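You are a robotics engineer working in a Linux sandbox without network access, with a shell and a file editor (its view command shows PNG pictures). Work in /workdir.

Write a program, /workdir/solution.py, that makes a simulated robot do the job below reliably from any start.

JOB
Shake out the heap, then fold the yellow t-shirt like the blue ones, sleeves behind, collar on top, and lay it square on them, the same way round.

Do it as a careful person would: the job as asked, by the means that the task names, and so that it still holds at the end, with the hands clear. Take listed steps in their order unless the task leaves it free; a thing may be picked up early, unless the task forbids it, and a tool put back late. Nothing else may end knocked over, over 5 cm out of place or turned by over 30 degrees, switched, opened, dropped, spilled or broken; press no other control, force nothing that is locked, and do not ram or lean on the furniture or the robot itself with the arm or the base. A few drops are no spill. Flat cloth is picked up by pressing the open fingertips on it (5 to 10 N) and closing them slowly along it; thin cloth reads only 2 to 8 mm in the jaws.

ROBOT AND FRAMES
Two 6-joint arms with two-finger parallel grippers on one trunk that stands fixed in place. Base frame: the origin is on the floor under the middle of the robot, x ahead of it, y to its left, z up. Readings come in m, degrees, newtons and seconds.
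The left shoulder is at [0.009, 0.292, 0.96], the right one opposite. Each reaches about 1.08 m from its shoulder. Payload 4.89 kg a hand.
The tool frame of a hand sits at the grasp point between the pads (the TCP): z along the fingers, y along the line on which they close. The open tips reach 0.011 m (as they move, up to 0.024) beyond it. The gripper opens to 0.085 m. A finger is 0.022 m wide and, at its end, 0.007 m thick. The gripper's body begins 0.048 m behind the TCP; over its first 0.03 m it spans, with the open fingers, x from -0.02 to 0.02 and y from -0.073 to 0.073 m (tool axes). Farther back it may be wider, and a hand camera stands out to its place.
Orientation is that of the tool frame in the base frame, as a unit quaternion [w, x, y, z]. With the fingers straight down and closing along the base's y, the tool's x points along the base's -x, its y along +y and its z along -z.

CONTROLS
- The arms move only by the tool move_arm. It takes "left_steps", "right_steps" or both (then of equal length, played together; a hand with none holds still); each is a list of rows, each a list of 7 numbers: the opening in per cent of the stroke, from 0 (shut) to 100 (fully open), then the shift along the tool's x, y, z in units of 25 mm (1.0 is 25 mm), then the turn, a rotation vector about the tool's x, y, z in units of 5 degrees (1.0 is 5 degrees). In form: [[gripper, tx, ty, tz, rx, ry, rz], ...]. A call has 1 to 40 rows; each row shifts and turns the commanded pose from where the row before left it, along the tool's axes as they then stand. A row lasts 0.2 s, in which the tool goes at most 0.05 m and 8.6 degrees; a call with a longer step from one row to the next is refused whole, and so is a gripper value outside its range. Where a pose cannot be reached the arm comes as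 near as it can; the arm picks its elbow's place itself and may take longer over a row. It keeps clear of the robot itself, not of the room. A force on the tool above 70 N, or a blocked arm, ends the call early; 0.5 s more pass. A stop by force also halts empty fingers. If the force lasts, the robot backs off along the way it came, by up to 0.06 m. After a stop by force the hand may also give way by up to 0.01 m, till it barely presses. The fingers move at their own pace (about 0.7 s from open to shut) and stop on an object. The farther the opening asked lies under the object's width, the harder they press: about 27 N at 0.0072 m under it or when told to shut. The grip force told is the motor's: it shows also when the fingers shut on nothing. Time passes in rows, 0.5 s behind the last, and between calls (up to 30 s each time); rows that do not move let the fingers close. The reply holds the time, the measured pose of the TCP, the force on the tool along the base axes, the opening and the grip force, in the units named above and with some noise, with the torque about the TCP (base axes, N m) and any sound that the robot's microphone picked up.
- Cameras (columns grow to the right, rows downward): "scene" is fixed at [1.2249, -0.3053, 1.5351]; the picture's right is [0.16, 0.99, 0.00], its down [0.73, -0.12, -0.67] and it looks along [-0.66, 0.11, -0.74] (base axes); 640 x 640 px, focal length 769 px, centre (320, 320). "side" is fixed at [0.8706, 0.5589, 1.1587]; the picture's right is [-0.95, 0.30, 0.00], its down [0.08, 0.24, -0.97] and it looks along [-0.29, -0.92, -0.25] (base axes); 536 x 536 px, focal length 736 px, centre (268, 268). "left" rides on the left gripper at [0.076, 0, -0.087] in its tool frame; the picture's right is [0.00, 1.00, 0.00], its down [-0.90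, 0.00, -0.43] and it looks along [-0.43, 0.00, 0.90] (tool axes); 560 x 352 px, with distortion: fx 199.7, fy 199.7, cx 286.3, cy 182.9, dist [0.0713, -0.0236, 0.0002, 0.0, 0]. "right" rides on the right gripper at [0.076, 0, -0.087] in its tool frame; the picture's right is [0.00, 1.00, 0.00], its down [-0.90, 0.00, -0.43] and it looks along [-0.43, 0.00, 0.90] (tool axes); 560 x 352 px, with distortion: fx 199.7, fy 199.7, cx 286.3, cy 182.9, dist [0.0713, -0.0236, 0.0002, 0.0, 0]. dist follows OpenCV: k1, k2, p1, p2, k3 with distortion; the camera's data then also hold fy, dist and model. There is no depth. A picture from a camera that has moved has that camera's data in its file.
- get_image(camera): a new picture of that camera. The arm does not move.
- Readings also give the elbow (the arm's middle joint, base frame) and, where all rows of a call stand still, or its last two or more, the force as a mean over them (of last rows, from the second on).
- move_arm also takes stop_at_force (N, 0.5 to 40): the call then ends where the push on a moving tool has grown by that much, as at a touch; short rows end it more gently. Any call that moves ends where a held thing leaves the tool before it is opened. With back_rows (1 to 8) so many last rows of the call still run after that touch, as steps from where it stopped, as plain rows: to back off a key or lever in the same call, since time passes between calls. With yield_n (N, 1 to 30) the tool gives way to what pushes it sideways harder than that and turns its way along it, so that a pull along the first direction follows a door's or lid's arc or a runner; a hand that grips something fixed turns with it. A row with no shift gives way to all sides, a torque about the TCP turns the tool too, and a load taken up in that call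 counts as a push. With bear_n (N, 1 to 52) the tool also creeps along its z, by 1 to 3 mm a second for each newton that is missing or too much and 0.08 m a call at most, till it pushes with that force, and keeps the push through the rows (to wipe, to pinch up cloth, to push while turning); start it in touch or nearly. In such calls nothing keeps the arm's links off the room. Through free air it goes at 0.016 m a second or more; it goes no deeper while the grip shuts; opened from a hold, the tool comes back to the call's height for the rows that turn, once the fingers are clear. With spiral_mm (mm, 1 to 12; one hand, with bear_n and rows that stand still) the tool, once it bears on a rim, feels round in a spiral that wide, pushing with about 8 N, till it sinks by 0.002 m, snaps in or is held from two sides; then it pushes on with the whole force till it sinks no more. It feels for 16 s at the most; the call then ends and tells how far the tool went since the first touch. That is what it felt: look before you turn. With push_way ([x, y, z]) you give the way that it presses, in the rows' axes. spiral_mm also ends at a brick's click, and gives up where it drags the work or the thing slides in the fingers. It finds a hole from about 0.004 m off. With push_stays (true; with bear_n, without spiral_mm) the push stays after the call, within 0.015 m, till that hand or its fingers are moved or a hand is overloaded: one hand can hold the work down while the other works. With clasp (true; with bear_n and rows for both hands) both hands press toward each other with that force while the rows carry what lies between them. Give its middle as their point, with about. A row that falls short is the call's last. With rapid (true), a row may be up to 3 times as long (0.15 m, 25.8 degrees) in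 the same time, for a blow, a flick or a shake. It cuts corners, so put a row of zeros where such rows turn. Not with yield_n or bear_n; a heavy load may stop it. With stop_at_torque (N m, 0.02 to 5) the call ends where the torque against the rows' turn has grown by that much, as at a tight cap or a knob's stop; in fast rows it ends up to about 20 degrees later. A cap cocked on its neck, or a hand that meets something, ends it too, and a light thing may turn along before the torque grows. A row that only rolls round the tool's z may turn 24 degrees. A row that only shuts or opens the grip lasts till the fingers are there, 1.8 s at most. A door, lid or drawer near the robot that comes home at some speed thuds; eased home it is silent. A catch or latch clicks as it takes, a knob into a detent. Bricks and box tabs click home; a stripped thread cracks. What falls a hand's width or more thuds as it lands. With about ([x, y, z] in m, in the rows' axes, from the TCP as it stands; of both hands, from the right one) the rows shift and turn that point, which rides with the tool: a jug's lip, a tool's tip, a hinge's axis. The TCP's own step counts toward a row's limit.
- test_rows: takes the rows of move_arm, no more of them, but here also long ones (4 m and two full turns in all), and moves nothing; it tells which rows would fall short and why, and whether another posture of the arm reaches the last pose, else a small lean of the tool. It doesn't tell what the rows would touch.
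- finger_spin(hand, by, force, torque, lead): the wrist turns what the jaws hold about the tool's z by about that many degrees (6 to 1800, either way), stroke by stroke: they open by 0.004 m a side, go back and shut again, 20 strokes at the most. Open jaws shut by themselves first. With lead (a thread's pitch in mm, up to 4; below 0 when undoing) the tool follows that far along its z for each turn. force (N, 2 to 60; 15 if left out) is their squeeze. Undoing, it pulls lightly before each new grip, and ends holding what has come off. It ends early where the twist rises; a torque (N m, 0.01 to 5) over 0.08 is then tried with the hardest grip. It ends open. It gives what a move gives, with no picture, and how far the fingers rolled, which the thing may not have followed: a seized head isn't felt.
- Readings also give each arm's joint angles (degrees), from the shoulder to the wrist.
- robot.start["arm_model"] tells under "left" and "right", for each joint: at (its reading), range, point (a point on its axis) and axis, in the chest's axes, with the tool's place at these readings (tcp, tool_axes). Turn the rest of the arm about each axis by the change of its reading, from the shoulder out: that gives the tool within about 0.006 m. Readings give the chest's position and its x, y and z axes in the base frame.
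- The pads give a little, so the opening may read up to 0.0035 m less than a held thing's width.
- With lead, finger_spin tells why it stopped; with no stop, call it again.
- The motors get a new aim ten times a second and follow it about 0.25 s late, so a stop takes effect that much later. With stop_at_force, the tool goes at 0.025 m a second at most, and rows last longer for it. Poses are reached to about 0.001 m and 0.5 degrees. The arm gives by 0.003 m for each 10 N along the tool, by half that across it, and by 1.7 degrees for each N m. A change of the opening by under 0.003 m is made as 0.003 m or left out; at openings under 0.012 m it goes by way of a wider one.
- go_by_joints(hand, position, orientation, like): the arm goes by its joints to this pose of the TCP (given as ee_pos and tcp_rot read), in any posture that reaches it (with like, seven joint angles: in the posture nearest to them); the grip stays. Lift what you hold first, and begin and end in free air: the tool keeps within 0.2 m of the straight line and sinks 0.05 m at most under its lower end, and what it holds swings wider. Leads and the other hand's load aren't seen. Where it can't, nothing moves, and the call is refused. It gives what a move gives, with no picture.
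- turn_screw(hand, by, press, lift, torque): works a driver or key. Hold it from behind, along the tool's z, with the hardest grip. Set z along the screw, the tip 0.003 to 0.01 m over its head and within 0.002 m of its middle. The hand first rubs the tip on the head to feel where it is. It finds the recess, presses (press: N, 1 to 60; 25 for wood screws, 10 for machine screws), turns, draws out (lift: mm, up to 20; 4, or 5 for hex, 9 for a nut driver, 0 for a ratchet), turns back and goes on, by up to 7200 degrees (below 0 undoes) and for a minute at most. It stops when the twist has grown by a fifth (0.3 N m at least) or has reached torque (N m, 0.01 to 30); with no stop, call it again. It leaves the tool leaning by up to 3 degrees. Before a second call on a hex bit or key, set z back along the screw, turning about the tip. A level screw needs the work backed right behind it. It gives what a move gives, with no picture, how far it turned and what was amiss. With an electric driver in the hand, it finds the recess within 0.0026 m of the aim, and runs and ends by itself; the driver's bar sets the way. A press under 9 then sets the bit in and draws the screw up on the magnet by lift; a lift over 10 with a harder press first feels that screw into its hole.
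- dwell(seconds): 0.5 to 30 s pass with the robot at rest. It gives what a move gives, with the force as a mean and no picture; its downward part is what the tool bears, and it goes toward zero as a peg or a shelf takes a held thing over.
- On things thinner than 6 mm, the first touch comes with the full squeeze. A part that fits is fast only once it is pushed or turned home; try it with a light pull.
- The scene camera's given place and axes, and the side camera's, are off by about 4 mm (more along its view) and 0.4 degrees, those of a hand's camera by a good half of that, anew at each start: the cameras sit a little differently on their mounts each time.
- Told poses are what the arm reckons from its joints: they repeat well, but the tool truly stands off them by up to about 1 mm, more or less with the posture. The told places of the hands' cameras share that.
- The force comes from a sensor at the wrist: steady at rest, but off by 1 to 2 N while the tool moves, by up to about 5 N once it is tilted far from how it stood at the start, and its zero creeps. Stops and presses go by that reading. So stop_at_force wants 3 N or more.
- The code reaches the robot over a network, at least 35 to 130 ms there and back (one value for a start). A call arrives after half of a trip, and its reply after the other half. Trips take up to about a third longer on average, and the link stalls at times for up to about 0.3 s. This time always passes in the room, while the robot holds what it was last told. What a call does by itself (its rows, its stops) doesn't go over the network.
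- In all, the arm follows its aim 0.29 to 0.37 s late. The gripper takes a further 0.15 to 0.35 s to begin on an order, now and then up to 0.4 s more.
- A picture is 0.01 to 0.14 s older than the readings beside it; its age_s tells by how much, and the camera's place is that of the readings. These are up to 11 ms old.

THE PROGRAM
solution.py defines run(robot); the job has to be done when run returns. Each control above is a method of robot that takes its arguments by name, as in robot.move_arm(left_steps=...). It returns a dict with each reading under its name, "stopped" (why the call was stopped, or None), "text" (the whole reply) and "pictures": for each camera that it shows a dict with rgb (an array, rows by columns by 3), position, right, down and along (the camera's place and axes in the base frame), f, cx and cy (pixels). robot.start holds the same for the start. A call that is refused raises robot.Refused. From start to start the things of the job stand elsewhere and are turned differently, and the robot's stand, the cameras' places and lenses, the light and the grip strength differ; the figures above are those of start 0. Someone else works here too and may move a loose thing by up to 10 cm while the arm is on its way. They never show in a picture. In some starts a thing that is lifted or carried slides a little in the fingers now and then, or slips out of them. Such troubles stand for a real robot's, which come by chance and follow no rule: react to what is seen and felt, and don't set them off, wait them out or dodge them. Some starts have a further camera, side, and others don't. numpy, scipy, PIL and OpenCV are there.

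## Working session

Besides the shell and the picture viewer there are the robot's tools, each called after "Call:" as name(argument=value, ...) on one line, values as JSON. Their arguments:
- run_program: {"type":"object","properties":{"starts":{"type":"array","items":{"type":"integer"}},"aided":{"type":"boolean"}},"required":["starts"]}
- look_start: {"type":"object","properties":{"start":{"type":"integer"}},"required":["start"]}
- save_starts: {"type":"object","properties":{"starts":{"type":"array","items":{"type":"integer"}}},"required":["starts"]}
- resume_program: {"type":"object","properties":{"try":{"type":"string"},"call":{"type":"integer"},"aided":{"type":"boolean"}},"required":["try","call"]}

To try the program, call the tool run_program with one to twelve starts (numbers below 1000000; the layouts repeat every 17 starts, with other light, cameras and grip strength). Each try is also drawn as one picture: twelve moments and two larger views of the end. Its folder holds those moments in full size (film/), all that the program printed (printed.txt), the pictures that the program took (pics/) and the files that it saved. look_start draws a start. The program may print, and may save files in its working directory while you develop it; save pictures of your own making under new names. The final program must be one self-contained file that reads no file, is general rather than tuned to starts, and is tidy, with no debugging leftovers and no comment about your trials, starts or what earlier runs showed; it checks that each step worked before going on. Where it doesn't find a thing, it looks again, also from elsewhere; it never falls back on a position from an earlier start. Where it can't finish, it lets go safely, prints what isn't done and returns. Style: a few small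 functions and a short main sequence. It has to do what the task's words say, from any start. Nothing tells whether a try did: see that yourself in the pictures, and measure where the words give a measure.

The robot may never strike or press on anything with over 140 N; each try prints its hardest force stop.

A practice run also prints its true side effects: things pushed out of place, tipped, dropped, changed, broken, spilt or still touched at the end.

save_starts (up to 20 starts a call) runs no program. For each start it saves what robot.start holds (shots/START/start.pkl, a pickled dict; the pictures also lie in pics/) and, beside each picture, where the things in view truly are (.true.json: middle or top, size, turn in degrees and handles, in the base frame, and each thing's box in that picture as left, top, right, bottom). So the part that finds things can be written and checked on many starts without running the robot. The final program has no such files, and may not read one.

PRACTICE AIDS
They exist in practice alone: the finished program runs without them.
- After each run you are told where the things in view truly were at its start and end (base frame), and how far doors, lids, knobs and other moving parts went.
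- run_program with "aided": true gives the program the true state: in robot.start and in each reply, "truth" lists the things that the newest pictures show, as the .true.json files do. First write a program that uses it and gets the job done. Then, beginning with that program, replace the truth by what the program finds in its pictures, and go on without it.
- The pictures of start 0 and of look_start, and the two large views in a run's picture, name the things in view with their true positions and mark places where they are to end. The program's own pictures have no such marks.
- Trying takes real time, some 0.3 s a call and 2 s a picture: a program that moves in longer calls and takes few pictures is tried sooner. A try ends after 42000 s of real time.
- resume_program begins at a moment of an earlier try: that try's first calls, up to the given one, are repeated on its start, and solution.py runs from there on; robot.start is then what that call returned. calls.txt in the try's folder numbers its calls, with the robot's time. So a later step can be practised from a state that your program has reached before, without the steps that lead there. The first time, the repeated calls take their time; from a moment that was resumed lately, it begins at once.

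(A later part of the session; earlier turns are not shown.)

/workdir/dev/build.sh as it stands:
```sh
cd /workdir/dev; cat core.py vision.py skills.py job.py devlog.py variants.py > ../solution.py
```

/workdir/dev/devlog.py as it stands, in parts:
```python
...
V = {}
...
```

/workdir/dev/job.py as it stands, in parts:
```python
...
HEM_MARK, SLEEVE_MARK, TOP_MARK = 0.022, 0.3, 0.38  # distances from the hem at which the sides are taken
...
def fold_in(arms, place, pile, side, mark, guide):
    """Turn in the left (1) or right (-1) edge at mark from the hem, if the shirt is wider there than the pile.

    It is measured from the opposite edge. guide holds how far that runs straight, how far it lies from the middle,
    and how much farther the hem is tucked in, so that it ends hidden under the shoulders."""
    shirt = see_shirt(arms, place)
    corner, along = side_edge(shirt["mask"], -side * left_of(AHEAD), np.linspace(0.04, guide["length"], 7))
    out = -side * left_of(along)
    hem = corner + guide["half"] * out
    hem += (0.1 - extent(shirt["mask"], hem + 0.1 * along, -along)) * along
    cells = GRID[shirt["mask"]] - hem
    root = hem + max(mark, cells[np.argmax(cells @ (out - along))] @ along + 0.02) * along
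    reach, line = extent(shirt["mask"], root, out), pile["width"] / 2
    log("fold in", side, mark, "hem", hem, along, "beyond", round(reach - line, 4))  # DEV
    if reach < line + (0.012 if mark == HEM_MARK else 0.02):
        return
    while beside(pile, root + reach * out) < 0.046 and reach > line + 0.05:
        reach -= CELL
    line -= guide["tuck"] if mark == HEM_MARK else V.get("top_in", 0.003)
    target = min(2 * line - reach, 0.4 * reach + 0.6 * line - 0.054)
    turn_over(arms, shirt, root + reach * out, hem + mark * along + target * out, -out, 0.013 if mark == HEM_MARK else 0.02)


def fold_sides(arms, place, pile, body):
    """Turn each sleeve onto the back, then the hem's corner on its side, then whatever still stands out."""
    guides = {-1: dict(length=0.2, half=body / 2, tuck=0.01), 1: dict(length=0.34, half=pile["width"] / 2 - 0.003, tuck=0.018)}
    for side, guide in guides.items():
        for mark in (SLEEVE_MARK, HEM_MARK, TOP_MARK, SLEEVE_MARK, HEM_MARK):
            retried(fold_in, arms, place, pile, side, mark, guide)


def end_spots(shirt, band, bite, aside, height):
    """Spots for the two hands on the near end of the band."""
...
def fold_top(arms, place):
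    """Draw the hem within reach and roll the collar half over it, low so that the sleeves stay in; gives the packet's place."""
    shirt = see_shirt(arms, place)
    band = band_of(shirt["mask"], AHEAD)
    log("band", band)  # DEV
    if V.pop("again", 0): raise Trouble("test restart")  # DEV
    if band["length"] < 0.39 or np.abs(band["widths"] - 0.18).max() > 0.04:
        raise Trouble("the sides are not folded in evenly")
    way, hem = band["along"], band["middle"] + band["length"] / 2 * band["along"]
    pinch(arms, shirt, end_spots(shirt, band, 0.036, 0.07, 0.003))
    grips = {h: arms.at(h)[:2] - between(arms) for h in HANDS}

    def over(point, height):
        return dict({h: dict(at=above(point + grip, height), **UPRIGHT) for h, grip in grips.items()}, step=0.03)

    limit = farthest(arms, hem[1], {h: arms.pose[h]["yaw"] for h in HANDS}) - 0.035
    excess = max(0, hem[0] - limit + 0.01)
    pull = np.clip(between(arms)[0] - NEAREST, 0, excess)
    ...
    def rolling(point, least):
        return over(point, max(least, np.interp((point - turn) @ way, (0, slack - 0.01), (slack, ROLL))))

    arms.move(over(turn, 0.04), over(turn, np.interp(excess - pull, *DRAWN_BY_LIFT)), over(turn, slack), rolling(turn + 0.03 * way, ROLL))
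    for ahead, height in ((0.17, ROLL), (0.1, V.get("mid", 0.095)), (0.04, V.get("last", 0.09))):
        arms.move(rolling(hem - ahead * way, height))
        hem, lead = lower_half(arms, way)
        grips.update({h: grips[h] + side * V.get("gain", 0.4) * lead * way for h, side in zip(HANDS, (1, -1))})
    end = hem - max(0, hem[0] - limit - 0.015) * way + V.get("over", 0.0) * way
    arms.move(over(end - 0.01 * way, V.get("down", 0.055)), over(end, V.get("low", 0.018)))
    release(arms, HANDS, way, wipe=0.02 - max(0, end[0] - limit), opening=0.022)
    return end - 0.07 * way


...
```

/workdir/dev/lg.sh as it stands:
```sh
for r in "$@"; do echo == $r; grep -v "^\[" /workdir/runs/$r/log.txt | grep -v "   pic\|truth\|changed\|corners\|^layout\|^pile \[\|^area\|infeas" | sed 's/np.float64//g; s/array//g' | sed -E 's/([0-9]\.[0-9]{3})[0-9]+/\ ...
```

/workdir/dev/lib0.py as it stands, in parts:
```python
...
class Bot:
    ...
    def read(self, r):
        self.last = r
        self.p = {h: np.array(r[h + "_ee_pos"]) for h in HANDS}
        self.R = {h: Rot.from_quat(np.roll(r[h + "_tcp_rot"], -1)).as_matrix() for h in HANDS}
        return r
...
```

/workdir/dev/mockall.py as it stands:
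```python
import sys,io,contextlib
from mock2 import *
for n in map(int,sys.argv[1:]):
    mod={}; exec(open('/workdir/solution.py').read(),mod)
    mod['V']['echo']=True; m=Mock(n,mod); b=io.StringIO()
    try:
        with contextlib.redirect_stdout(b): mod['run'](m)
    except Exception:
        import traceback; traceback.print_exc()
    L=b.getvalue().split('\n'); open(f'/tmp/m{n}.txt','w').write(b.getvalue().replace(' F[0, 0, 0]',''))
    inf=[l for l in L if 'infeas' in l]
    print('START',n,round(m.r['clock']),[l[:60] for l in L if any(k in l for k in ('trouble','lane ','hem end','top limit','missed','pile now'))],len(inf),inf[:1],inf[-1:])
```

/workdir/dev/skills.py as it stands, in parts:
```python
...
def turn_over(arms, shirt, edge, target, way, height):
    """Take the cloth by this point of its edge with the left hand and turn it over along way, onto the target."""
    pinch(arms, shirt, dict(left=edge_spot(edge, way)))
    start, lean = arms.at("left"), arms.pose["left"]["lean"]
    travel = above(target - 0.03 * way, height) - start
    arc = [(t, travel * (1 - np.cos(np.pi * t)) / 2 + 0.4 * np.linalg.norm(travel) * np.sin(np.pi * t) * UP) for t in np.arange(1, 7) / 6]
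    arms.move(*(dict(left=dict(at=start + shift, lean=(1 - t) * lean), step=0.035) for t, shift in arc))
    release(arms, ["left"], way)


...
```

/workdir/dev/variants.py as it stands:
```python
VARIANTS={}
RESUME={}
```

View /tmp/f.png

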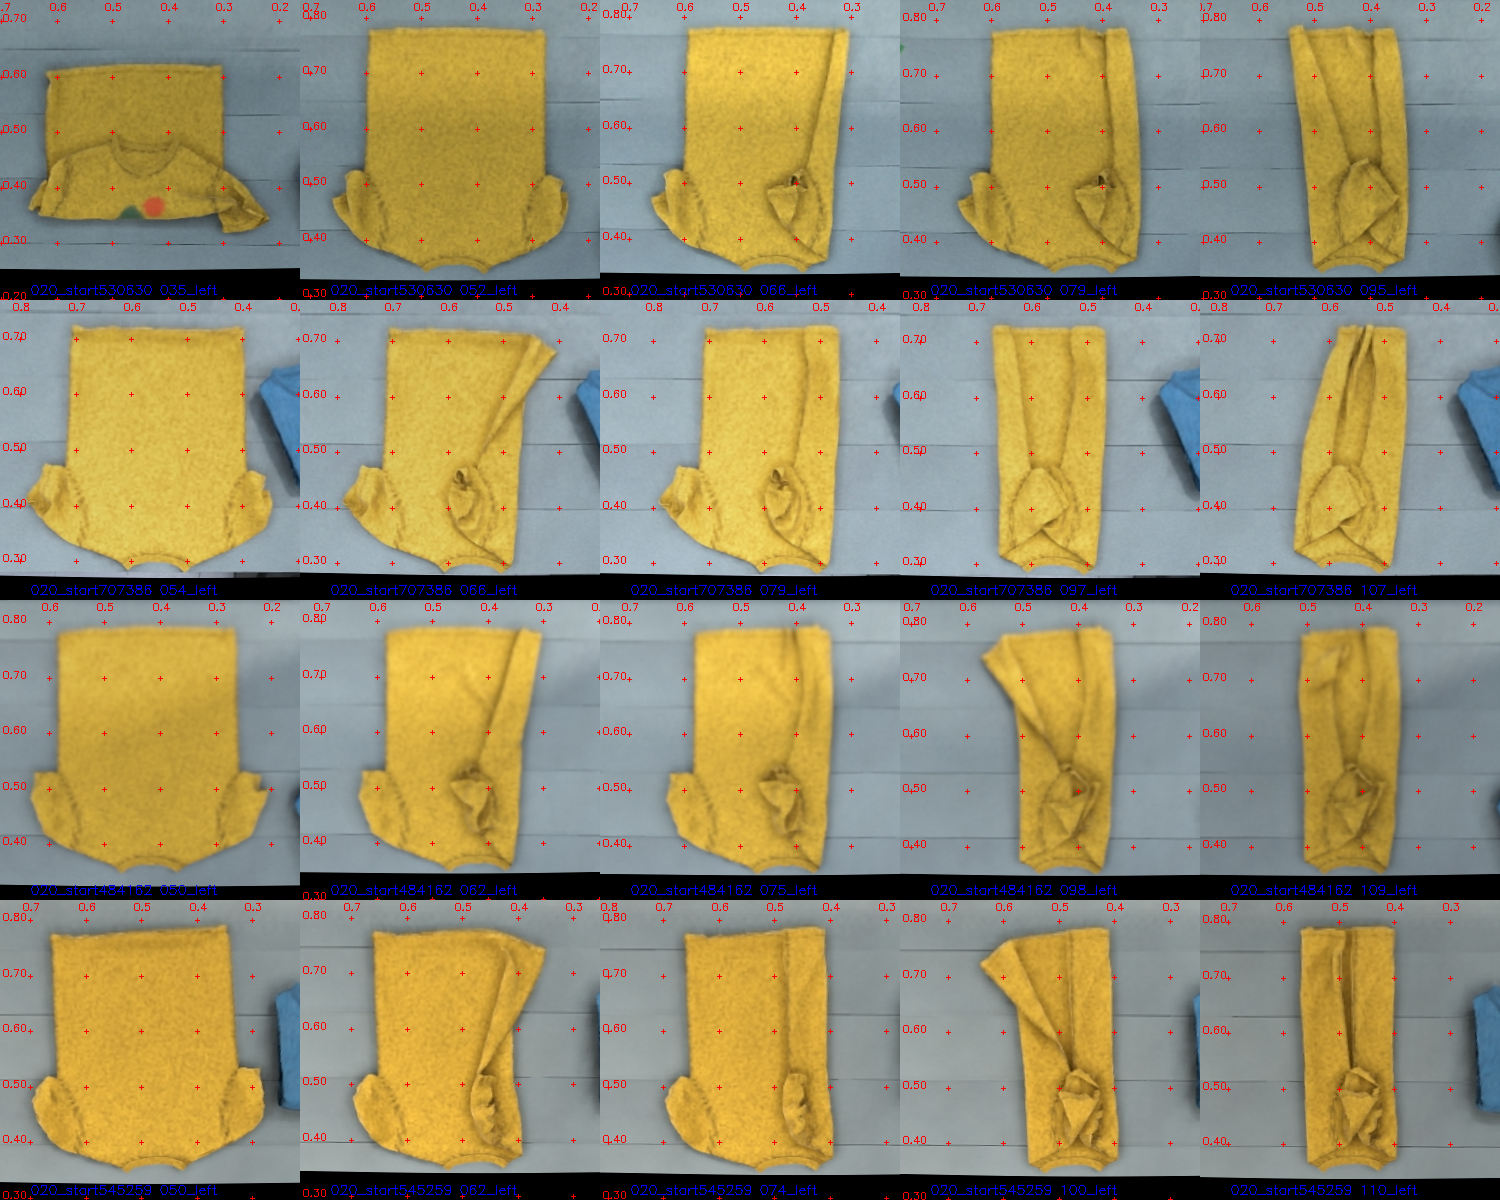

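```bash
cd /workdir/dev; for f in old_job1.py old_job2.py old_job3.py old_job4.py old_job5.py; do echo "=== $f"; awk '/^def (fold_side|fold_sides|fold_in|fold_sleeve|fold_flap)/{p=1} p{print} /^def /{if(p&&!/^def (fold_side|fold_sides|fold_in|fold_sleeve|fold_flap)/){p=0}}' $f | cut -c1-170 | head -42; done; for r in ../runs/01[5-9]_* ../runs/020_*; do r=$(basename $r); echo -n "$r L$(( ${r#*start} % 17 )) "; bash lg.sh $r | grep "^-1/0.3" | tr '\n' ' '; grep "^off" ../runs/$r/printed.txt | sed 's/.*size//' | tr '\n' ' '; echo; done 2>/dev/null | cut -c1-230 | tail -52
```

```text
=== old_job1.py
def fold_sides(arms, lane):
    mask, _ = see_shirt(arms, np.array([0.52, lane]))
    a, b, along = find_hem(mask)
    origin, half = (a + b) / 2, np.linalg.norm(a - b) / 2
    for k, side in enumerate((1, -1)):
        out = side * left_of(along)
        var = V["flaps"][k]
        u, v = (GRID[mask] - origin) @ along, (GRID[mask] - origin) @ out
        sleeve = v > half + 0.02
        su, sv = (u[sleeve].mean(), np.percentile(v[sleeve], 60)) if sleeve.sum() > 100 else (0.33, half - 0.01)
        log("side", side, var, "len", u.max(), "sleeve", su, sv, "tip", v.max())
        inset = 0.013 if var["close"] == "par" else 0.012
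        places = dict(S=(su, sv), H=(0.035, half - inset), M=(0.2, half - inset), Q=(0.09, half - inset), P=(0.25, half - inset))
        for group in var["seq"].split("-"):
            spots, goals = {}, {}
            for name in group:
                hand = "left" if len(group) == 1 or (name == "S") == (side == -1) else "right"
                pu, pv = places[name]
                spot = dict(at=origin + pu * along + pv * out, play=0, height=0.003, opening=0.03)
                if var["close"] == "par":
                    spot.update(across=along, lean=-var.get("pre", 0) * out)
                    land = 2 * 0.0915 - pv
                else:
                    spot.update(across=out, slide=-0.013 * out)
                    land = 2 * 0.0915 - (pv - 0.013)
                spots[hand], goals[hand] = spot, above(origin + pu * along + land * out, var.get("drop", 0.015))
            pinch(arms, spots)
            carry_over(arms, goals, var["tilt"], var.get("rise", 0.42))
            release(arms, list(spots))
            see_shirt(arms, np.array([0.52, lane]))


def run(robot):
=== old_job2.py
def fold_sides(arms, place, width):
    mask = see_shirt(arms, place)
    a, b, along = find_hem(mask)
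    hem = (a + b) / 2
    hem = hem + left_of(along) * np.mean([s * extent(mask, hem + 0.12 * along, s * left_of(along)) for s in (1, -1)])
    for k, side in enumerate((1, -1)):
        out = side * left_of(along)
        var = V["flaps"][k]
        for name in var["seq"]:
            u = dict(H=0.02, h=0.02, Q=0.07, M=0.19, S=var.get("su", 0.31), A=0.265, T=0.35)[name]
            if name == "h":
                cells = GRID[mask] - hem
                u = max(0.0, (cells @ along)[np.argmax(cells @ (out - along))]) + 0.02
            v = extent(mask, hem + u * along, out)
            line = width / 2 - (var.get("taper", 0.005) if name in "HhQ" else 0)
            log("flap", side, name, "u", u, "v", v, "line", line)
            turn_over(arms, dict(left=hem + u * along + v * out), -out, v - line, shift=dict(H=0.012, h=0.015 - u).get(name, 0) * along,
                      top=0.02 if name in "SAT" else 0.013, **var.get("kw", {}))
            mask = see_shirt(arms, place)
    return hem, along, mask


def fold_half(arms, hem, along, mask):
=== old_job3.py
def fold_sides(arms, place, width):
    mask = see_shirt(arms, place)
    a, b, along = find_hem(mask)
    hem = (a + b) / 2
    hem = hem + left_of(along) * np.mean([s * extent(mask, hem + 0.12 * along, s * left_of(along)) for s in (1, -1)])
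    for k, side in enumerate((1, -1)):
        out = side * left_of(along)
        var = V["flaps"][k]
        for name in var["seq"]:
            u = dict(H=0.02, h=0.02, Q=0.07, M=0.19, S=var.get("su", 0.31), A=0.265, T=0.35)[name]
            if name == "h":
                cells = GRID[mask] - hem
                u = max(0.0, (cells @ along)[np.argmax(cells @ (out - along))]) + 0.02
            v = extent(mask, hem + u * along, out)
            line = width / 2 - (var.get("taper", 0.005) if name in "HhQ" else 0)
            log("flap", side, name, "u", u, "v", v, "line", line)
            turn_over(arms, dict(left=hem + u * along + v * out), -out, v - line, shift=dict(H=0.012, h=0.015 - u).get(name, 0) * along,
                      top=0.02 if name in "SAT" else 0.013, **var.get("kw", {}))
            mask = see_shirt(arms, place)
    return hem, along, mask


def band_of(mask, toward_collar):
=== old_job4.py
def fold_sleeve(arms, flat, out, line):
    shirt = see_shirt(arms, flat["place"])
    root = flat["hem"] + V.get("su", 0.3) * flat["along"]
    reach = extent(shirt["mask"], root, out)
    log("sleeve", reach)  # DEV
    turn_over(arms, shirt, dict(left=root + reach * out), dict(left=root + (2 * line - reach) * out), -out, 0.02)


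def fold_corner(arms, flat, out, line):
def fold_sides(arms, flat, width):
    """Turn each sleeve onto the back, and after it the hem's corner on its side."""
    for out in (left_of(flat["along"]), -left_of(flat["along"])):
        retried(fold_sleeve, arms, flat, out, width / 2)
        retried(fold_corner, arms, flat, out, width / 2 - V.get("taper", 0.008))


def end_spots(shirt, band, way, bite, aside, height):
=== old_job5.py
def fold_in(arms, place, side, mark, width):
    """Turn in the left (1) or right (-1) edge at mark from the hem, so that the shirt is that wide there."""
    shirt = see_shirt(arms, place)
    corner, along = side_edge(shirt["mask"], -side * left_of(AHEAD), np.linspace(0.04, 0.2 if side < 0 else 0.34, 7))
    out, cells = -side * left_of(along), GRID[shirt["mask"]] - corner
    root = corner + max(mark, cells[np.argmax(cells @ (out - along))] @ along + 0.02) * along
    reach = extent(shirt["mask"], root, out)
    log("fold in", side, mark, "corner", corner, along, "reach", reach, "to", width)  # DEV
    if reach > width + 0.015:
        turn_over(arms, shirt, root + reach * out, corner + mark * along + (2 * width - reach) * out, -out, 0.02 if mark > 0.2 else V.get("flap_last", 0.013))


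def fold_sides(arms, place, body, width):
    """Turn each sleeve onto the back, and after it the hem's corner on its side."""
    for side, remaining in ((-1, (body + width) / 2), (1, width)):
        retried(fold_in, arms, place, side, 0.3, remaining)
        retried(fold_in, arms, place, side, 0.018, remaining + V.get("hem_wider", 0.003))


def end_spots(shirt, band, bite, aside, height):
015_start17 L0 
016_start16 L16 
017_start34 L0 
017_start35 L1 -1/0.3:0.128 -1/0.018:0.036 -1/0.38:-0.003 -1/0.3:0.001 -1/0.018:0.009 1/0.3:0.112 1/0.018:0.071 1/0.38:-0.005 1/0.3:0.000 1/0.018:0.007   0.22 0.211 fill 0.952 
017_start36 L2 -1/0.3:0.148 -1/0.018:0.061 -1/0.38:-0.001 -1/0.3:0.002 -1/0.018:0.007 1/0.3:0.124 1/0.018:0.068 1/0.38:0.006 1/0.3:0.007 1/0.018:0.014   0.223 0.204 fill 0.935 
017_start38 L4 -1/0.3:0.120 -1/0.018:0.048 -1/0.38:0.011 -1/0.3:0.011 -1/0.018:0.015 1/0.3:0.120 1/0.018:0.066 1/0.38:0.013 1/0.3:0.010 1/0.018:0.010   0.219 0.194 fill 0.97 
017_start39 L5 -1/0.3:0.127 -1/0.018:0.058 -1/0.38:-0.012 -1/0.3:-0.002 -1/0.018:0.012 1/0.3:0.131 1/0.018:0.069 1/0.38:0.000 1/0.3:0.000 1/0.018:0.005   0.213 0.192 fill 0.953 
017_start41 L7 -1/0.3:0.123 -1/0.018:0.041 -1/0.38:0.001 -1/0.3:0.004 -1/0.018:-0.001 1/0.3:0.113 1/0.018:0.073 1/0.38:0.007 1/0.3:0.006 1/0.018:0.000   0.22 0.201 fill 0.957 
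017_start43 L9 -1/0.3:0.116 -1/0.018:0.065 -1/0.38:0.007 -1/0.3:0.006 -1/0.018:-0.006 1/0.3:0.122 1/0.018:0.057 1/0.38:0.011 1/0.3:0.011 1/0.018:0.006   0.214 0.212 fill 0.927 
017_start44 L10 -1/0.3:0.124 -1/0.018:0.045 -1/0.38:0.001 -1/0.3:0.004 -1/0.018:-0.003 1/0.3:0.115 1/0.018:0.073 1/0.38:0.011 1/0.3:0.009 1/0.018:0.009   0.213 0.199 fill 0.964 
017_start46 L12 
017_start47 L13 -1/0.3:0.148 -1/0.018:0.060 -1/0.38:-0.004 -1/0.3:-0.000 -1/0.018:0.005 1/0.3:0.142 1/0.018:0.064 1/0.38:0.014 1/0.3:0.015 1/0.018:0.008   0.224 0.21 fill 0.904 
017_start49 L15 -1/0.3:0.129 -1/0.018:0.049 -1/0.38:0.006 -1/0.3:0.011 -1/0.018:0.010 1/0.3:0.122 1/0.018:0.072 1/0.38:0.009 1/0.3:0.006 1/0.018:0.012   0.219 0.199 fill 0.954 
017_start50 L16 
018_start37 L3 
018_start40 L6 -1/0.3:0.130 -1/0.022:0.039 -1/0.38:0.002 -1/0.3:0.006 -1/0.022:-0.017 1/0.3:0.114 1/0.022:0.053 1/0.38:0.015 1/0.3:0.007 1/0.022:0.007  
018_start42 L8 -1/0.3:0.136 -1/0.022:0.064 -1/0.38:-0.010 -1/0.3:-0.005 -1/0.022:-0.004 1/0.3:0.115 1/0.022:0.053 1/0.38:0.001 1/0.3:0.002 1/0.022:0.001   0.212 0.185 fill 0.972 
018_start45 L11 -1/0.3:0.111 -1/0.022:0.071 -1/0.38:-0.004 -1/0.3:-0.002 -1/0.022:-0.006 1/0.3:0.115 1/0.022:0.054 1/0.38:-0.012 1/0.3:-0.008 1/0.022:0.005   0.219 0.192 fill 0.918 
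018_start48 L14 -1/0.3:0.132 -1/0.022:0.032 -1/0.38:0.000 -1/0.3:0.002 -1/0.022:-0.015 1/0.3:0.134 1/0.022:0.042 1/0.38:-0.001 1/0.3:-0.003 1/0.022:-0.001   0.216 0.19 fill 0.945 
018_start51 L0 -1/0.3:0.100 -1/0.022:0.047 -1/0.38:-0.001 -1/0.3:-0.002 -1/0.022:-0.007 1/0.3:0.118 1/0.022:0.052 1/0.38:-0.004 1/0.3:-0.003 1/0.022:0.002   0.214 0.186 fill 0.95 
018_start52 L1 -1/0.3:0.119 -1/0.022:0.065 -1/0.38:-0.007 -1/0.3:-0.004 -1/0.022:0.001 1/0.3:0.116 1/0.022:0.028 1/0.38:-0.008 1/0.3:-0.012 1/0.022:0.002   0.214 0.187 fill 0.943 
018_start56 L5 -1/0.3:0.127 -1/0.022:0.056 -1/0.38:-0.008 -1/0.3:-0.002 -1/0.022:-0.014 1/0.3:0.107 1/0.022:0.073 1/0.38:-0.007 1/0.3:-0.010 1/0.022:-0.006   0.211 0.181 fill 0.956 
018_start60 L9 -1/0.3:0.120 -1/0.022:0.032 -1/0.38:-0.001 -1/0.3:0.001 -1/0.022:-0.021 1/0.3:0.119 1/0.022:0.050 1/0.38:0.001 1/0.3:-0.000 1/0.022:-0.002   0.215 0.202 fill 0.922 
018_start63 L12 -1/0.3:0.125 -1/0.022:0.058 -1/0.38:-0.001 -1/0.3:-0.002 -1/0.022:0.004 1/0.3:0.111 1/0.022:0.064 1/0.38:-0.006 1/0.3:-0.002 1/0.022:0.008   0.213 0.202 fill 0.932 
018_start64 L13 -1/0.3:0.125 -1/0.022:0.060 -1/0.38:-0.007 -1/0.3:-0.005 -1/0.022:-0.002 1/0.3:0.116 1/0.022:0.063 1/0.38:0.013 1/0.3:0.001 1/0.022:0.001   0.212 0.194 fill 0.933 
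018_start67 L16 -1/0.3:0.130 -1/0.022:0.042 -1/0.38:0.011 -1/0.3:0.012 -1/0.022:-0.003 1/0.3:0.119 1/0.022:0.026 1/0.38:0.019 1/0.3:0.018 1/0.022:0.025   0.226 0.215 fill 0.919 
019_start278479 L2 -1/0.3:0.136 -1/0.022:0.037 -1/0.38:0.002 -1/0.3:-0.003 -1/0.022:-0.016 1/0.3:0.117 1/0.022:0.020 1/0.38:-0.004 1/0.3:-0.000 1/0.022:-0.004   0.21 0.192 fill 0.952 
019_start285605 L5 -1/0.3:0.126 -1/0.022:0.059 -1/0.38:-0.002 -1/0.3:-0.001 -1/0.022:0.003 1/0.3:0.108 1/0.022:0.060 1/0.38:-0.009 1/0.3:-0.011 1/0.022:-0.005   0.224 0.172 fill 0.95 
019_start33329 L9 -1/0.3:0.150 -1/0.022:0.025 -1/0.38:0.002 -1/0.3:0.007 -1/0.022:-0.005 1/0.3:0.131 1/0.022:0.061 1/0.38:-0.001 1/0.3:0.001 1/0.022:0.000   0.228 0.205 fill 0.913 
019_start400458 L6 -1/0.3:0.110 -1/0.022:0.062 -1/0.38:-0.007 -1/0.3:-0.004 -1/0.022:0.001 1/0.3:0.127 1/0.022:0.059 1/0.38:-0.007 1/0.3:-0.003 1/0.022:0.005   0.224 0.181 fill 0.918 
019_start519778 L3 -1/0.3:0.125 -1/0.022:0.046 -1/0.38:-0.002 -1/0.3:-0.000 -1/0.022:-0.013 1/0.3:0.109 1/0.022:0.065 1/0.38:0.006 1/0.3:0.005 1/0.022:0.002   0.214 0.199 fill 0.946 
019_start591533 L1 -1/0.3:0.115 -1/0.022:0.063 -1/0.38:-0.000 -1/0.3:-0.004 -1/0.022:-0.011 1/0.3:0.119 1/0.022:0.044 1/0.38:-0.014 1/0.3:-0.009 1/0.022:0.003   0.214 0.188 fill 0.937 
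019_start695006 L12 -1/0.3:0.135 -1/0.022:0.060 -1/0.38:0.002 -1/0.3:-0.000 -1/0.022:-0.007 1/0.3:0.120 1/0.022:0.058 1/0.38:0.001 1/0.3:0.000 1/0.022:-0.000   0.225 0.212 fill 0.879 
019_start724051 L4 -1/0.3:0.152 -1/0.022:0.058 -1/0.38:-0.002 -1/0.3:-0.002 -1/0.022:0.002 1/0.3:0.116 1/0.022:0.060 1/0.38:-0.002 1/0.3:-0.001 1/0.022:0.002   0.219 0.199 fill 0.904 
019_start727463 L16 -1/0.3:0.121 -1/0.022:0.062 -1/0.38:0.003 -1/0.3:-0.000 -1/0.022:-0.008 1/0.3:0.128 1/0.022:0.034 1/0.38:0.005 1/0.3:0.007 1/0.022:-0.004  
019_start770266 L13 -1/0.3:0.131 -1/0.022:0.020 -1/0.38:0.009 -1/0.3:0.007 -1/0.022:-0.011 1/0.3:0.121 1/0.022:0.018 1/0.38:0.000 1/0.3:0.000 1/0.022:0.018   0.22 0.208 fill 0.916 
019_start825341 L8 -1/0.3:0.131 -1/0.022:0.062 -1/0.38:-0.006 -1/0.3:-0.001 -1/0.022:-0.004 1/0.3:0.122 1/0.022:0.044 1/0.38:-0.001 1/0.3:-0.005 1/0.022:0.002   0.224 0.194 fill 0.915 
019_start827455 L14 -1/0.3:0.151 -1/0.022:0.068 -1/0.38:0.003 -1/0.3:-0.001 -1/0.022:-0.007 1/0.3:0.138 1/0.022:0.054 1/0.38:0.002 1/0.3:-0.000 1/0.022:0.000   0.215 0.187 fill 0.938 
020_start193505 L11 -1/0.3:0.126 -1/0.022:0.064 -1/0.38:-0.002 -1/0.3:0.001 -1/0.022:-0.010 1/0.3:0.124 1/0.022:0.063 1/0.38:-0.001 1/0.3:0.000 1/0.022:0.000   0.223 0.187 fill 0.934 
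020_start211445 L16 -1/0.3:0.139 -1/0.022:0.020 -1/0.38:-0.005 -1/0.3:-0.000 -1/0.022:-0.009 1/0.3:0.136 1/0.022:0.055 1/0.38:0.003 1/0.3:0.002 1/0.022:-0.000   0.218 0.188 fill 0.948 
020_start427708 L5 -1/0.3:0.122 -1/0.022:0.067 -1/0.38:-0.008 -1/0.3:-0.006 -1/0.022:-0.008 1/0.3:0.110 1/0.022:0.060 1/0.38:-0.003 1/0.3:-0.003 1/0.022:-0.001   0.225 0.191 fill 0.965 
020_start484162 L2 -1/0.3:0.130 -1/0.022:0.030 -1/0.38:-0.007 -1/0.3:-0.004 -1/0.022:-0.003 1/0.3:0.118 1/0.022:0.057 1/0.38:-0.006 1/0.3:-0.004 1/0.022:0.007   0.22 0.195 fill 0.932 
020_start509969 L3 -1/0.3:0.107 -1/0.022:0.055 -1/0.38:-0.008 -1/0.3:-0.005 -1/0.022:-0.001 1/0.3:0.117 1/0.022:0.050 1/0.38:-0.004 1/0.3:-0.003 1/0.022:0.005   0.232 0.192 fill 0.913 
020_start530630 L9 -1/0.3:0.115 -1/0.022:0.043 -1/0.38:0.013 -1/0.3:0.018 -1/0.022:0.001 1/0.3:0.156 1/0.022:0.027 1/0.38:0.005 1/0.3:0.007 1/0.022:-0.010   0.229 0.21 fill 0.945 
020_start545259 L1 -1/0.3:0.122 -1/0.022:0.06 -1/0.38:0.005 -1/0.3:-0.000 -1/0.022:0.004 1/0.3:0.124 1/0.022:0.061 1/0.38:-0.013 1/0.3:-0.010 1/0.022:-0.005   0.218 0.183 fill 0.921 
020_start621952 L7 -1/0.3:0.123 -1/0.022:0.055 -1/0.38:0.001 -1/0.3:0.002 -1/0.022:-0.004 1/0.3:0.115 1/0.022:0.060 1/0.38:-0.004 1/0.3:-0.004 1/0.022:-0.003   0.224 0.188 fill 0.939 
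020_start707178 L12 -1/0.3:0.117 -1/0.022:0.035 -1/0.38:-0.007 -1/0.3:-0.005 -1/0.022:-0.020 1/0.3:0.102 1/0.022:0.050 1/0.38:-0.004 1/0.3:-0.005 1/0.022:-0.000   0.22 0.196 fill 0.936 
020_start707386 L16 -1/0.3:0.128 -1/0.022:0.057 -1/0.38:-0.004 -1/0.3:-0.001 -1/0.022:-0.000 1/0.3:0.136 1/0.022:0.035 1/0.38:0.013 1/0.3:0.010 1/0.022:-0.042   0.233 0.214 fill 0.938 
020_start763907 L12 -1/0.3:0.126 -1/0.022:0.038 -1/0.38:-0.017 -1/0.3:-0.015 -1/0.022:-0.011 1/0.3:0.127 1/0.022:0.048 1/0.38:-0.004 1/0.3:-0.006 1/0.022:-0.000   0.217 0.194 fill 0.943 
020_start873167 L13 -1/0.3:0.113 -1/0.022:0.058 -1/0.38:-0.008 -1/0.3:-0.007 -1/0.022:-0.002 1/0.3:0.108 1/0.022:0.062 1/0.38:0.015 1/0.3:0.007 1/0.022:-0.001   0.226 0.192 fill 0.906 
```

```bash
cd /workdir/dev; cp job.py old_job7.py; cp skills.py old_skills7.py; python - <<'E'
s=open('job.py').read()
s=s.replace('V.get("top_in", 0.003)','V.get("top_in", 0.01)')
s=s.replace('dict(length=0.2, half=body / 2, tuck=0.01), 1: dict(length=0.34, half=pile["width"] / 2 - 0.003, tuck=0.018)','dict(length=0.2, half=body / 2, tuck=0.014), 1: dict(length=0.34, half=pile["width"] / 2 - 0.004, tuck=0.021)')
s=s.replace('for mark in (SLEEVE_MARK, HEM_MARK, TOP_MARK, SLEEVE_MARK, HEM_MARK):','for mark in ((HEM_MARK, SLEEVE_MARK) if V.get("hem_first") else (SLEEVE_MARK, HEM_MARK)) + (TOP_MARK, SLEEVE_MARK, HEM_MARK):')
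s=s.replace('np.abs(band["widths"] - 0.18).max() > 0.04','np.abs(band["widths"] - 0.172).max() > 0.04')
s=s.replace('end_spots(shirt, band, 0.036, 0.07, 0.003)','end_spots(shirt, band, 0.036, 0.068, 0.003)')
s=s.replace('V.get("over", 0.0)','V.get("over", -0.008)')
open('job.py','w').write(s)
s=open('skills.py').read()
s=s.replace('+ 0.4 * np.linalg.norm(travel) * np.sin','+ (V.get("arc", 0.4) if height > 0.015 else 0.4) * np.linalg.norm(travel) * np.sin')
open('skills.py','w').write(s)
open('variants.py','w').write('VARIANTS={**{k:dict(hem_first=1) for k in (9,16,13,2,0,6,12,8)}, **{k:dict(arc=0.27) for k in (3,14,10,5)}}\nRESUME={}\n')
import random
random.seed(2021)
print([17*random.randrange(1000,58000)+L for L in (9,16,13,2,0,6,12,8,3,14,10,5)])
E
bash build.sh; python mockall.py 9 16 3
```

```text
[948779, 467346, 973246, 718609, 623186, 325284, 292565, 724480, 55610, 511085, 544860, 656868]
START 9 161 ['hem end 0.755 0', 'top limit 0.755 excess 0.03600000715255735 pull 0.0360000071', 'pile now (array([-0.001, -0.   ]), np.float64(-0.21189880371'] 0 [] []
START 16 178 ['hem end 0.7 0', 'top limit 0.5449999999999998 excess 0.2700000557899477 pull ', 'pile now (array([-0.001, -0.   ]), np.float64(0.172149658203'] 14 ["   infeasible 0.0034 {'left': array([0.606, 0.707, 0.742]), 'right': array([0.607, 0.421, 0.745])}"] ["   infeasible 0.0003 {'left': array([0.703, 0.702, 0.748]), 'right': array([0.703, 0.419, 0.748])}"]
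START 3 161 ['hem end 0.755 0', 'top limit 0.745 excess 0.045869719262131674 pull 0.041309586', 'pile now (array([-0.001, -0.   ]), np.float64(0.093412399291'] 0 [] []
```

```bash
cd /workdir/dev; sed -i 's/end_spots(shirt, band, 0.036, 0.068, 0.003)/end_spots(shirt, band, 0.036, 0.07, 0.003)/' job.py; bash build.sh
```

```text
(no output)
```

Call:
run_program(starts=[948779,467346,973246,718609,623186,325284,292565,724480,55610,511085,544860,656868], aided=true)

```text
start 948779: the program ran to its end; ended at 204 s after 127 calls; force stops 0; side effects: none; picture: runs/021_start948779/film.png
truly, at the start (base frame, m): small yellow t-shirt middle [0.676, -0.035, 0.772], its own corners (two of the hem, then the upper outer ends) [[0.6, -0.057, 0.741], [0.668, -0.033, 0.741], [0.746, -0.121, 0.741], [0.606, 0.028, 0.741]], the middle of its top edge [0.763, -0.039, 0.745], 21% lying open; folded blue t-shirt middle [0.381, 0.062, 0.771], turned -66.0 degrees; folded blue t-shirt middle [0.383, 0.053, 0.75], turned -69.0 degrees
truly, at the end (base frame, m): small yellow t-shirt middle [0.375, 0.054, 0.794], its own corners (two of the hem, then the upper outer ends) [[0.466, 0.106, 0.788], [0.469, 0.059, 0.789], [0.396, 0.088, 0.804], [0.363, 0.034, 0.79]], the middle of its top edge [0.482, 0.103, 0.786], 29% lying open; folded blue t-shirt middle [0.381, 0.062, 0.771], turned -66.0 degrees; folded blue t-shirt middle [0.383, 0.053, 0.75], turned -69.0 degrees; green napkin middle [0.685, 0.914, 0.761], its own corners [[0.649, 0.925, 0.741], [0.584, 0.853, 0.741], [0.756, 0.764, 0.741], [0.759, 1.008, 0.741]], 33% lying open
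off [ 0.003 -0.005] size 0.222 0.192 fill 0.939
Done: the shirt lies folded on the pile, its edges within 1.1 cm and its size within 1.2 cm of the pile's.

start 467346: the program ran to its end; ended at 214 s after 128 calls; force stops 0; side effects: none; picture: runs/021_start467346/film.png
truly, at the start (base frame, m): small yellow t-shirt middle [0.824, 0.18, 0.772], its own corners (two of the hem, then the upper outer ends) [[0.748, 0.157, 0.741], [0.816, 0.182, 0.741], [0.894, 0.095, 0.741], [0.753, 0.242, 0.741]], the middle of its top edge [0.911, 0.176, 0.745], 21% lying open; folded blue t-shirt middle [0.56, 0.264, 0.771], turned -68.0 degrees; folded blue t-shirt middle [0.562, 0.257, 0.75], turned -71.0 degrees
truly, at the end (base frame, m): small yellow t-shirt middle [0.557, 0.259, 0.793], its own corners (two of the hem, then the upper outer ends) [[0.63, 0.361, 0.787], [0.666, 0.239, 0.797], [0.647, 0.263, 0.787], [0.547, 0.267, 0.797]], the middle of its top edge [0.65, 0.311, 0.785], 32% lying open; folded blue t-shirt middle [0.56, 0.264, 0.771], turned -68.0 degrees; folded blue t-shirt middle [0.562, 0.257, 0.75], turned -71.0 degrees
off [ 0.004 -0.009] size 0.22 0.23 fill 0.889
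Not done neatly: the shirt lies folded on the pile, its edges within 3.5 cm and its size within 5.4 cm of the pile's.

start 973246: the program ran to its end; ended at 192 s after 123 calls; force stops 0; side effects: none; picture: runs/021_start973246/film.png
truly, at the start (base frame, m): small yellow t-shirt middle [0.762, 0.063, 0.772], its own corners (two of the hem, then the upper outer ends) [[0.683, 0.068, 0.741], [0.756, 0.067, 0.741], [0.799, -0.041, 0.741], [0.718, 0.146, 0.741]], the middle of its top edge [0.842, 0.029, 0.745], 20% lying open; folded blue t-shirt middle [0.444, -0.026, 0.771], turned -90.0 degrees; folded blue t-shirt middle [0.442, -0.035, 0.75], turned -92.0 degrees
truly, at the end (base frame, m): small yellow t-shirt middle [0.434, -0.032, 0.793], its own corners (two of the hem, then the upper outer ends) [[0.54, 0.062, 0.786], [0.538, -0.077, 0.791], [0.506, -0.068, 0.795], [0.399, -0.052, 0.802]], the middle of its top edge [0.536, 0.012, 0.793], 31% lying open; folded blue t-shirt middle [0.444, -0.026, 0.771], turned -90.0 degrees; folded blue t-shirt middle [0.442, -0.035, 0.75], turned -92.0 degrees
off [-0.001 -0.006] size 0.221 0.219 fill 0.9
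Not done neatly: the shirt lies folded on the pile, its edges within 2.4 cm and its size within 3.7 cm of the pile's.

start 718609: the program ran to its end; ended at 197 s after 125 calls; force stops 0; side effects: none; picture: runs/021_start718609/film.png
truly, at the start (base frame, m): small yellow t-shirt middle [0.677, -0.077, 0.772], its own corners (two of the hem, then the upper outer ends) [[0.599, -0.091, 0.741], [0.67, -0.074, 0.741], [0.738, -0.168, 0.741], [0.613, -0.007, 0.741]], the middle of its top edge [0.763, -0.088, 0.745], 20% lying open; folded blue t-shirt middle [0.432, 0.054, 0.771], turned -69.0 degrees; folded blue t-shirt middle [0.435, 0.048, 0.75], turned -72.0 degrees
truly, at the end (base frame, m): small yellow t-shirt middle [0.407, 0.041, 0.793], its own corners (two of the hem, then the upper outer ends) [[0.487, 0.154, 0.786], [0.489, 0.025, 0.79], [0.452, 0.063, 0.792], [0.394, -0.002, 0.79]], the middle of its top edge [0.508, 0.105, 0.784], 32% lying open; folded blue t-shirt middle [0.432, 0.054, 0.771], turned -69.0 degrees; folded blue t-shirt middle [0.435, 0.048, 0.75], turned -72.0 degrees; green napkin middle [0.685, 0.914, 0.761], its own corners [[0.649, 0.925, 0.741], [0.584, 0.853, 0.741], [0.756, 0.764, 0.741], [0.759, 1.008, 0.741]], 33% lying open
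off [-0.01   0.001] size 0.224 0.213 fill 0.919
Not done neatly: the shirt lies folded on the pile, its edges within 1.6 cm and its size within 2.9 cm of the pile's.

start 623186: the program ran to its end; ended at 201 s after 125 calls; force stops 0; side effects: none; picture: runs/021_start623186/film.png
truly, at the start (base frame, m): small yellow t-shirt middle [0.868, -0.247, 0.772], its own corners (two of the hem, then the upper outer ends) [[0.79, -0.262, 0.741], [0.86, -0.244, 0.741], [0.93, -0.338, 0.741], [0.803, -0.178, 0.741]], the middle of its top edge [0.954, -0.258, 0.745], 21% lying open; folded blue t-shirt middle [0.585, -0.151, 0.771], turned -91.0 degrees; folded blue t-shirt middle [0.584, -0.16, 0.75], turned -93.0 degrees
truly, at the end (base frame, m): small yellow t-shirt middle [0.576, -0.154, 0.794], its own corners (two of the hem, then the upper outer ends) [[0.68, -0.155, 0.791], [0.674, -0.174, 0.795], [0.595, -0.142, 0.799], [0.547, -0.211, 0.791]], the middle of its top edge [0.683, -0.132, 0.797], 27% lying open; folded blue t-shirt middle [0.585, -0.151, 0.771], turned -91.0 degrees; folded blue t-shirt middle [0.584, -0.16, 0.75], turned -93.0 degrees
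off [ 0.004 -0.001] size 0.212 0.184 fill 0.965
Done: the shirt lies folded on the pile, its edges within 0.4 cm and its size within 0.6 cm of the pile's.

start 325284: the program ran to its end; ended at 196 s after 127 calls; force stops 0; side effects: none; picture: runs/021_start325284/film.png
truly, at the start (base frame, m): small yellow t-shirt middle [0.821, 0.125, 0.772], its own corners (two of the hem, then the upper outer ends) [[0.743, 0.116, 0.741], [0.815, 0.129, 0.741], [0.877, 0.03, 0.741], [0.762, 0.199, 0.741]], the middle of its top edge [0.906, 0.108, 0.745], 20% lying open; folded blue t-shirt middle [0.511, 0.086, 0.771], turned -82.0 degrees; folded blue t-shirt middle [0.513, 0.082, 0.75], turned -85.0 degrees
truly, at the end (base frame, m): small yellow t-shirt middle [0.502, 0.08, 0.794], its own corners (two of the hem, then the upper outer ends) [[0.602, 0.124, 0.791], [0.596, 0.065, 0.791], [0.527, 0.113, 0.799], [0.487, 0.072, 0.786]], the middle of its top edge [0.603, 0.127, 0.799], 29% lying open; folded blue t-shirt middle [0.511, 0.086, 0.771], turned -82.0 degrees; folded blue t-shirt middle [0.513, 0.082, 0.75], turned -85.0 degrees
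off [ 0.001 -0.002] size 0.217 0.199 fill 0.951
Done: the shirt lies folded on the pile, its edges within 1.2 cm and its size within 2.0 cm of the pile's.

start 292565: the program ran to its end; ended at 223 s after 128 calls; force stops 0; side effects: none; picture: runs/021_start292565/film.png
truly, at the start (base frame, m): small yellow t-shirt middle [0.717, 0.096, 0.772], its own corners (two of the hem, then the upper outer ends) [[0.643, 0.066, 0.741], [0.709, 0.097, 0.741], [0.795, 0.018, 0.741], [0.64, 0.151, 0.741]], the middle of its top edge [0.804, 0.101, 0.745], 20% lying open; folded blue t-shirt middle [0.518, 0.242, 0.771], turned -70.0 degrees; folded blue t-shirt middle [0.521, 0.236, 0.75], turned -73.0 degrees
truly, at the end (base frame, m): small yellow t-shirt middle [0.507, 0.24, 0.794], its own corners (two of the hem, then the upper outer ends) [[0.608, 0.279, 0.792], [0.651, 0.213, 0.793], [0.478, 0.249, 0.802], [0.455, 0.239, 0.793]], the middle of its top edge [0.598, 0.288, 0.794], 29% lying open; folded blue t-shirt middle [0.518, 0.242, 0.771], turned -70.0 degrees; folded blue t-shirt middle [0.521, 0.236, 0.75], turned -73.0 degrees
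off [ 0.008 -0.004] size 0.213 0.203 fill 0.931
Done: the shirt lies folded on the pile, its edges within 1.5 cm and its size within 2.2 cm of the pile's.

start 724480: the program ran to its end; ended at 208 s after 123 calls; force stops 0; side effects: none; picture: runs/021_start724480/film.png
truly, at the start (base frame, m): small yellow t-shirt middle [0.743, 0.08, 0.772], its own corners (two of the hem, then the upper outer ends) [[0.664, 0.084, 0.741], [0.737, 0.084, 0.741], [0.781, -0.024, 0.741], [0.697, 0.162, 0.741]], the middle of its top edge [0.824, 0.048, 0.745], 21% lying open; folded blue t-shirt middle [0.526, 0.113, 0.771], turned -96.0 degrees; folded blue t-shirt middle [0.523, 0.1, 0.75], turned -98.0 degrees
truly, at the end (base frame, m): small yellow t-shirt middle [0.514, 0.104, 0.793], its own corners (two of the hem, then the upper outer ends) [[0.609, 0.134, 0.794], [0.602, 0.051, 0.801], [0.529, 0.118, 0.799], [0.498, 0.105, 0.787]], the middle of its top edge [0.625, 0.11, 0.788], 30% lying open; folded blue t-shirt middle [0.526, 0.113, 0.771], turned -96.0 degrees; folded blue t-shirt middle [0.523, 0.1, 0.75], turned -98.0 degrees
off [ 0.002 -0.006] size 0.224 0.203 fill 0.927
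Done: the shirt lies folded on the pile, its edges within 1.6 cm and its size within 2.2 cm of the pile's.

start 55610: the program ran to its end; ended at 191 s after 123 calls; force stops 0; side effects: none; picture: runs/021_start55610/film.png
truly, at the start (base frame, m): small yellow t-shirt middle [0.758, -0.036, 0.772], its own corners (two of the hem, then the upper outer ends) [[0.679, -0.041, 0.741], [0.751, -0.032, 0.741], [0.808, -0.134, 0.741], [0.702, 0.041, 0.741]], the middle of its top edge [0.842, -0.058, 0.745], 20% lying open; folded blue t-shirt middle [0.497, 0.073, 0.771], turned -74.0 degrees; folded blue t-shirt middle [0.499, 0.07, 0.75], turned -77.0 degrees
truly, at the end (base frame, m): small yellow t-shirt middle [0.494, 0.075, 0.796], its own corners (two of the hem, then the upper outer ends) [[0.562, 0.16, 0.789], [0.61, 0.029, 0.794], [0.508, 0.083, 0.815], [0.485, 0.065, 0.79]], the middle of its top edge [0.599, 0.105, 0.783], 29% lying open; folded blue t-shirt middle [0.497, 0.073, 0.771], turned -74.0 degrees; folded blue t-shirt middle [0.499, 0.07, 0.75], turned -77.0 degrees
off [ 0.007 -0.001] size 0.218 0.202 fill 0.942
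Done: the shirt lies folded on the pile, its edges within 1.0 cm and its size within 1.9 cm of the pile's.

start 511085: the program ran to its end; ended at 204 s after 131 calls; force stops 0; side effects: none; picture: runs/021_start511085/film.png
truly, at the start (base frame, m): small yellow t-shirt middle [0.742, 0.003, 0.772], its own corners (two of the hem, then the upper outer ends) [[0.667, 0.029, 0.741], [0.737, 0.009, 0.741], [0.752, -0.107, 0.741], [0.72, 0.095, 0.741]], the middle of its top edge [0.812, -0.049, 0.745], 21% lying open; folded blue t-shirt middle [0.469, 0.05, 0.771], turned -111.0 degrees; folded blue t-shirt middle [0.464, 0.046, 0.75], turned -114.0 degrees
truly, at the end (base frame, m): small yellow t-shirt middle [0.465, 0.059, 0.794], its own corners (two of the hem, then the upper outer ends) [[0.561, 0.067, 0.795], [0.544, -0.022, 0.785], [0.487, 0.06, 0.798], [0.479, 0.025, 0.79]], the middle of its top edge [0.569, 0.027, 0.783], 29% lying open; folded blue t-shirt middle [0.469, 0.05, 0.771], turned -111.0 degrees; folded blue t-shirt middle [0.464, 0.046, 0.75], turned -114.0 degrees
off [0.002 0.009] size 0.225 0.199 fill 0.913
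Done: the shirt lies folded on the pile, its edges within 1.9 cm and its size within 2.1 cm of the pile's.

start 544860: the program ran to its end; ended at 213 s after 147 calls; force stops 0; side effects: none; picture: runs/021_start544860/film.png
truly, at the start (base frame, m): small yellow t-shirt middle [0.816, -0.246, 0.772], its own corners (two of the hem, then the upper outer ends) [[0.737, -0.238, 0.741], [0.81, -0.242, 0.741], [0.849, -0.352, 0.741], [0.774, -0.162, 0.741]], the middle of its top edge [0.896, -0.282, 0.745], 21% lying open; folded blue t-shirt middle [0.478, -0.235, 0.771], turned -99.0 degrees; folded blue t-shirt middle [0.475, -0.249, 0.75], turned -101.0 degrees
truly, at the end (base frame, m): small yellow t-shirt middle [0.465, -0.226, 0.795], its own corners (two of the hem, then the upper outer ends) [[0.539, -0.157, 0.789], [0.545, -0.291, 0.785], [0.481, -0.209, 0.813], [0.489, -0.239, 0.786]], the middle of its top edge [0.579, -0.237, 0.783], 27% lying open; folded blue t-shirt middle [0.478, -0.235, 0.771], turned -99.0 degrees; folded blue t-shirt middle [0.475, -0.249, 0.75], turned -101.0 degrees
off [-0.003  0.006] size 0.22 0.185 fill 0.949
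Done: the shirt lies folded on the pile, its edges within 0.9 cm and its size within 0.7 cm of the pile's.

start 656868: the program ran to its end; ended at 192 s after 118 calls; force stops 0; side effects: none; picture: runs/021_start656868/film.png
truly, at the start (base frame, m): small yellow t-shirt middle [0.799, 0.076, 0.772], its own corners (two of the hem, then the upper outer ends) [[0.725, 0.048, 0.741], [0.792, 0.077, 0.741], [0.875, -0.004, 0.741], [0.724, 0.133, 0.741]], the middle of its top edge [0.886, 0.079, 0.745], 21% lying open; folded blue t-shirt middle [0.503, 0.166, 0.771], turned -59.0 degrees; folded blue t-shirt middle [0.505, 0.155, 0.75], turned -61.0 degrees
truly, at the end (base frame, m): small yellow t-shirt middle [0.505, 0.165, 0.795], its own corners (two of the hem, then the upper outer ends) [[0.563, 0.252, 0.789], [0.605, 0.181, 0.792], [0.545, 0.156, 0.795], [0.542, 0.149, 0.79]], the middle of its top edge [0.601, 0.213, 0.783], 28% lying open; folded blue t-shirt middle [0.503, 0.166, 0.771], turned -59.0 degrees; folded blue t-shirt middle [0.505, 0.155, 0.75], turned -61.0 degrees
off [ 0.009 -0.004] size 0.224 0.201 fill 0.911
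Done: the shirt lies folded on the pile, its edges within 1.4 cm and its size within 2.0 cm of the pile's.
```

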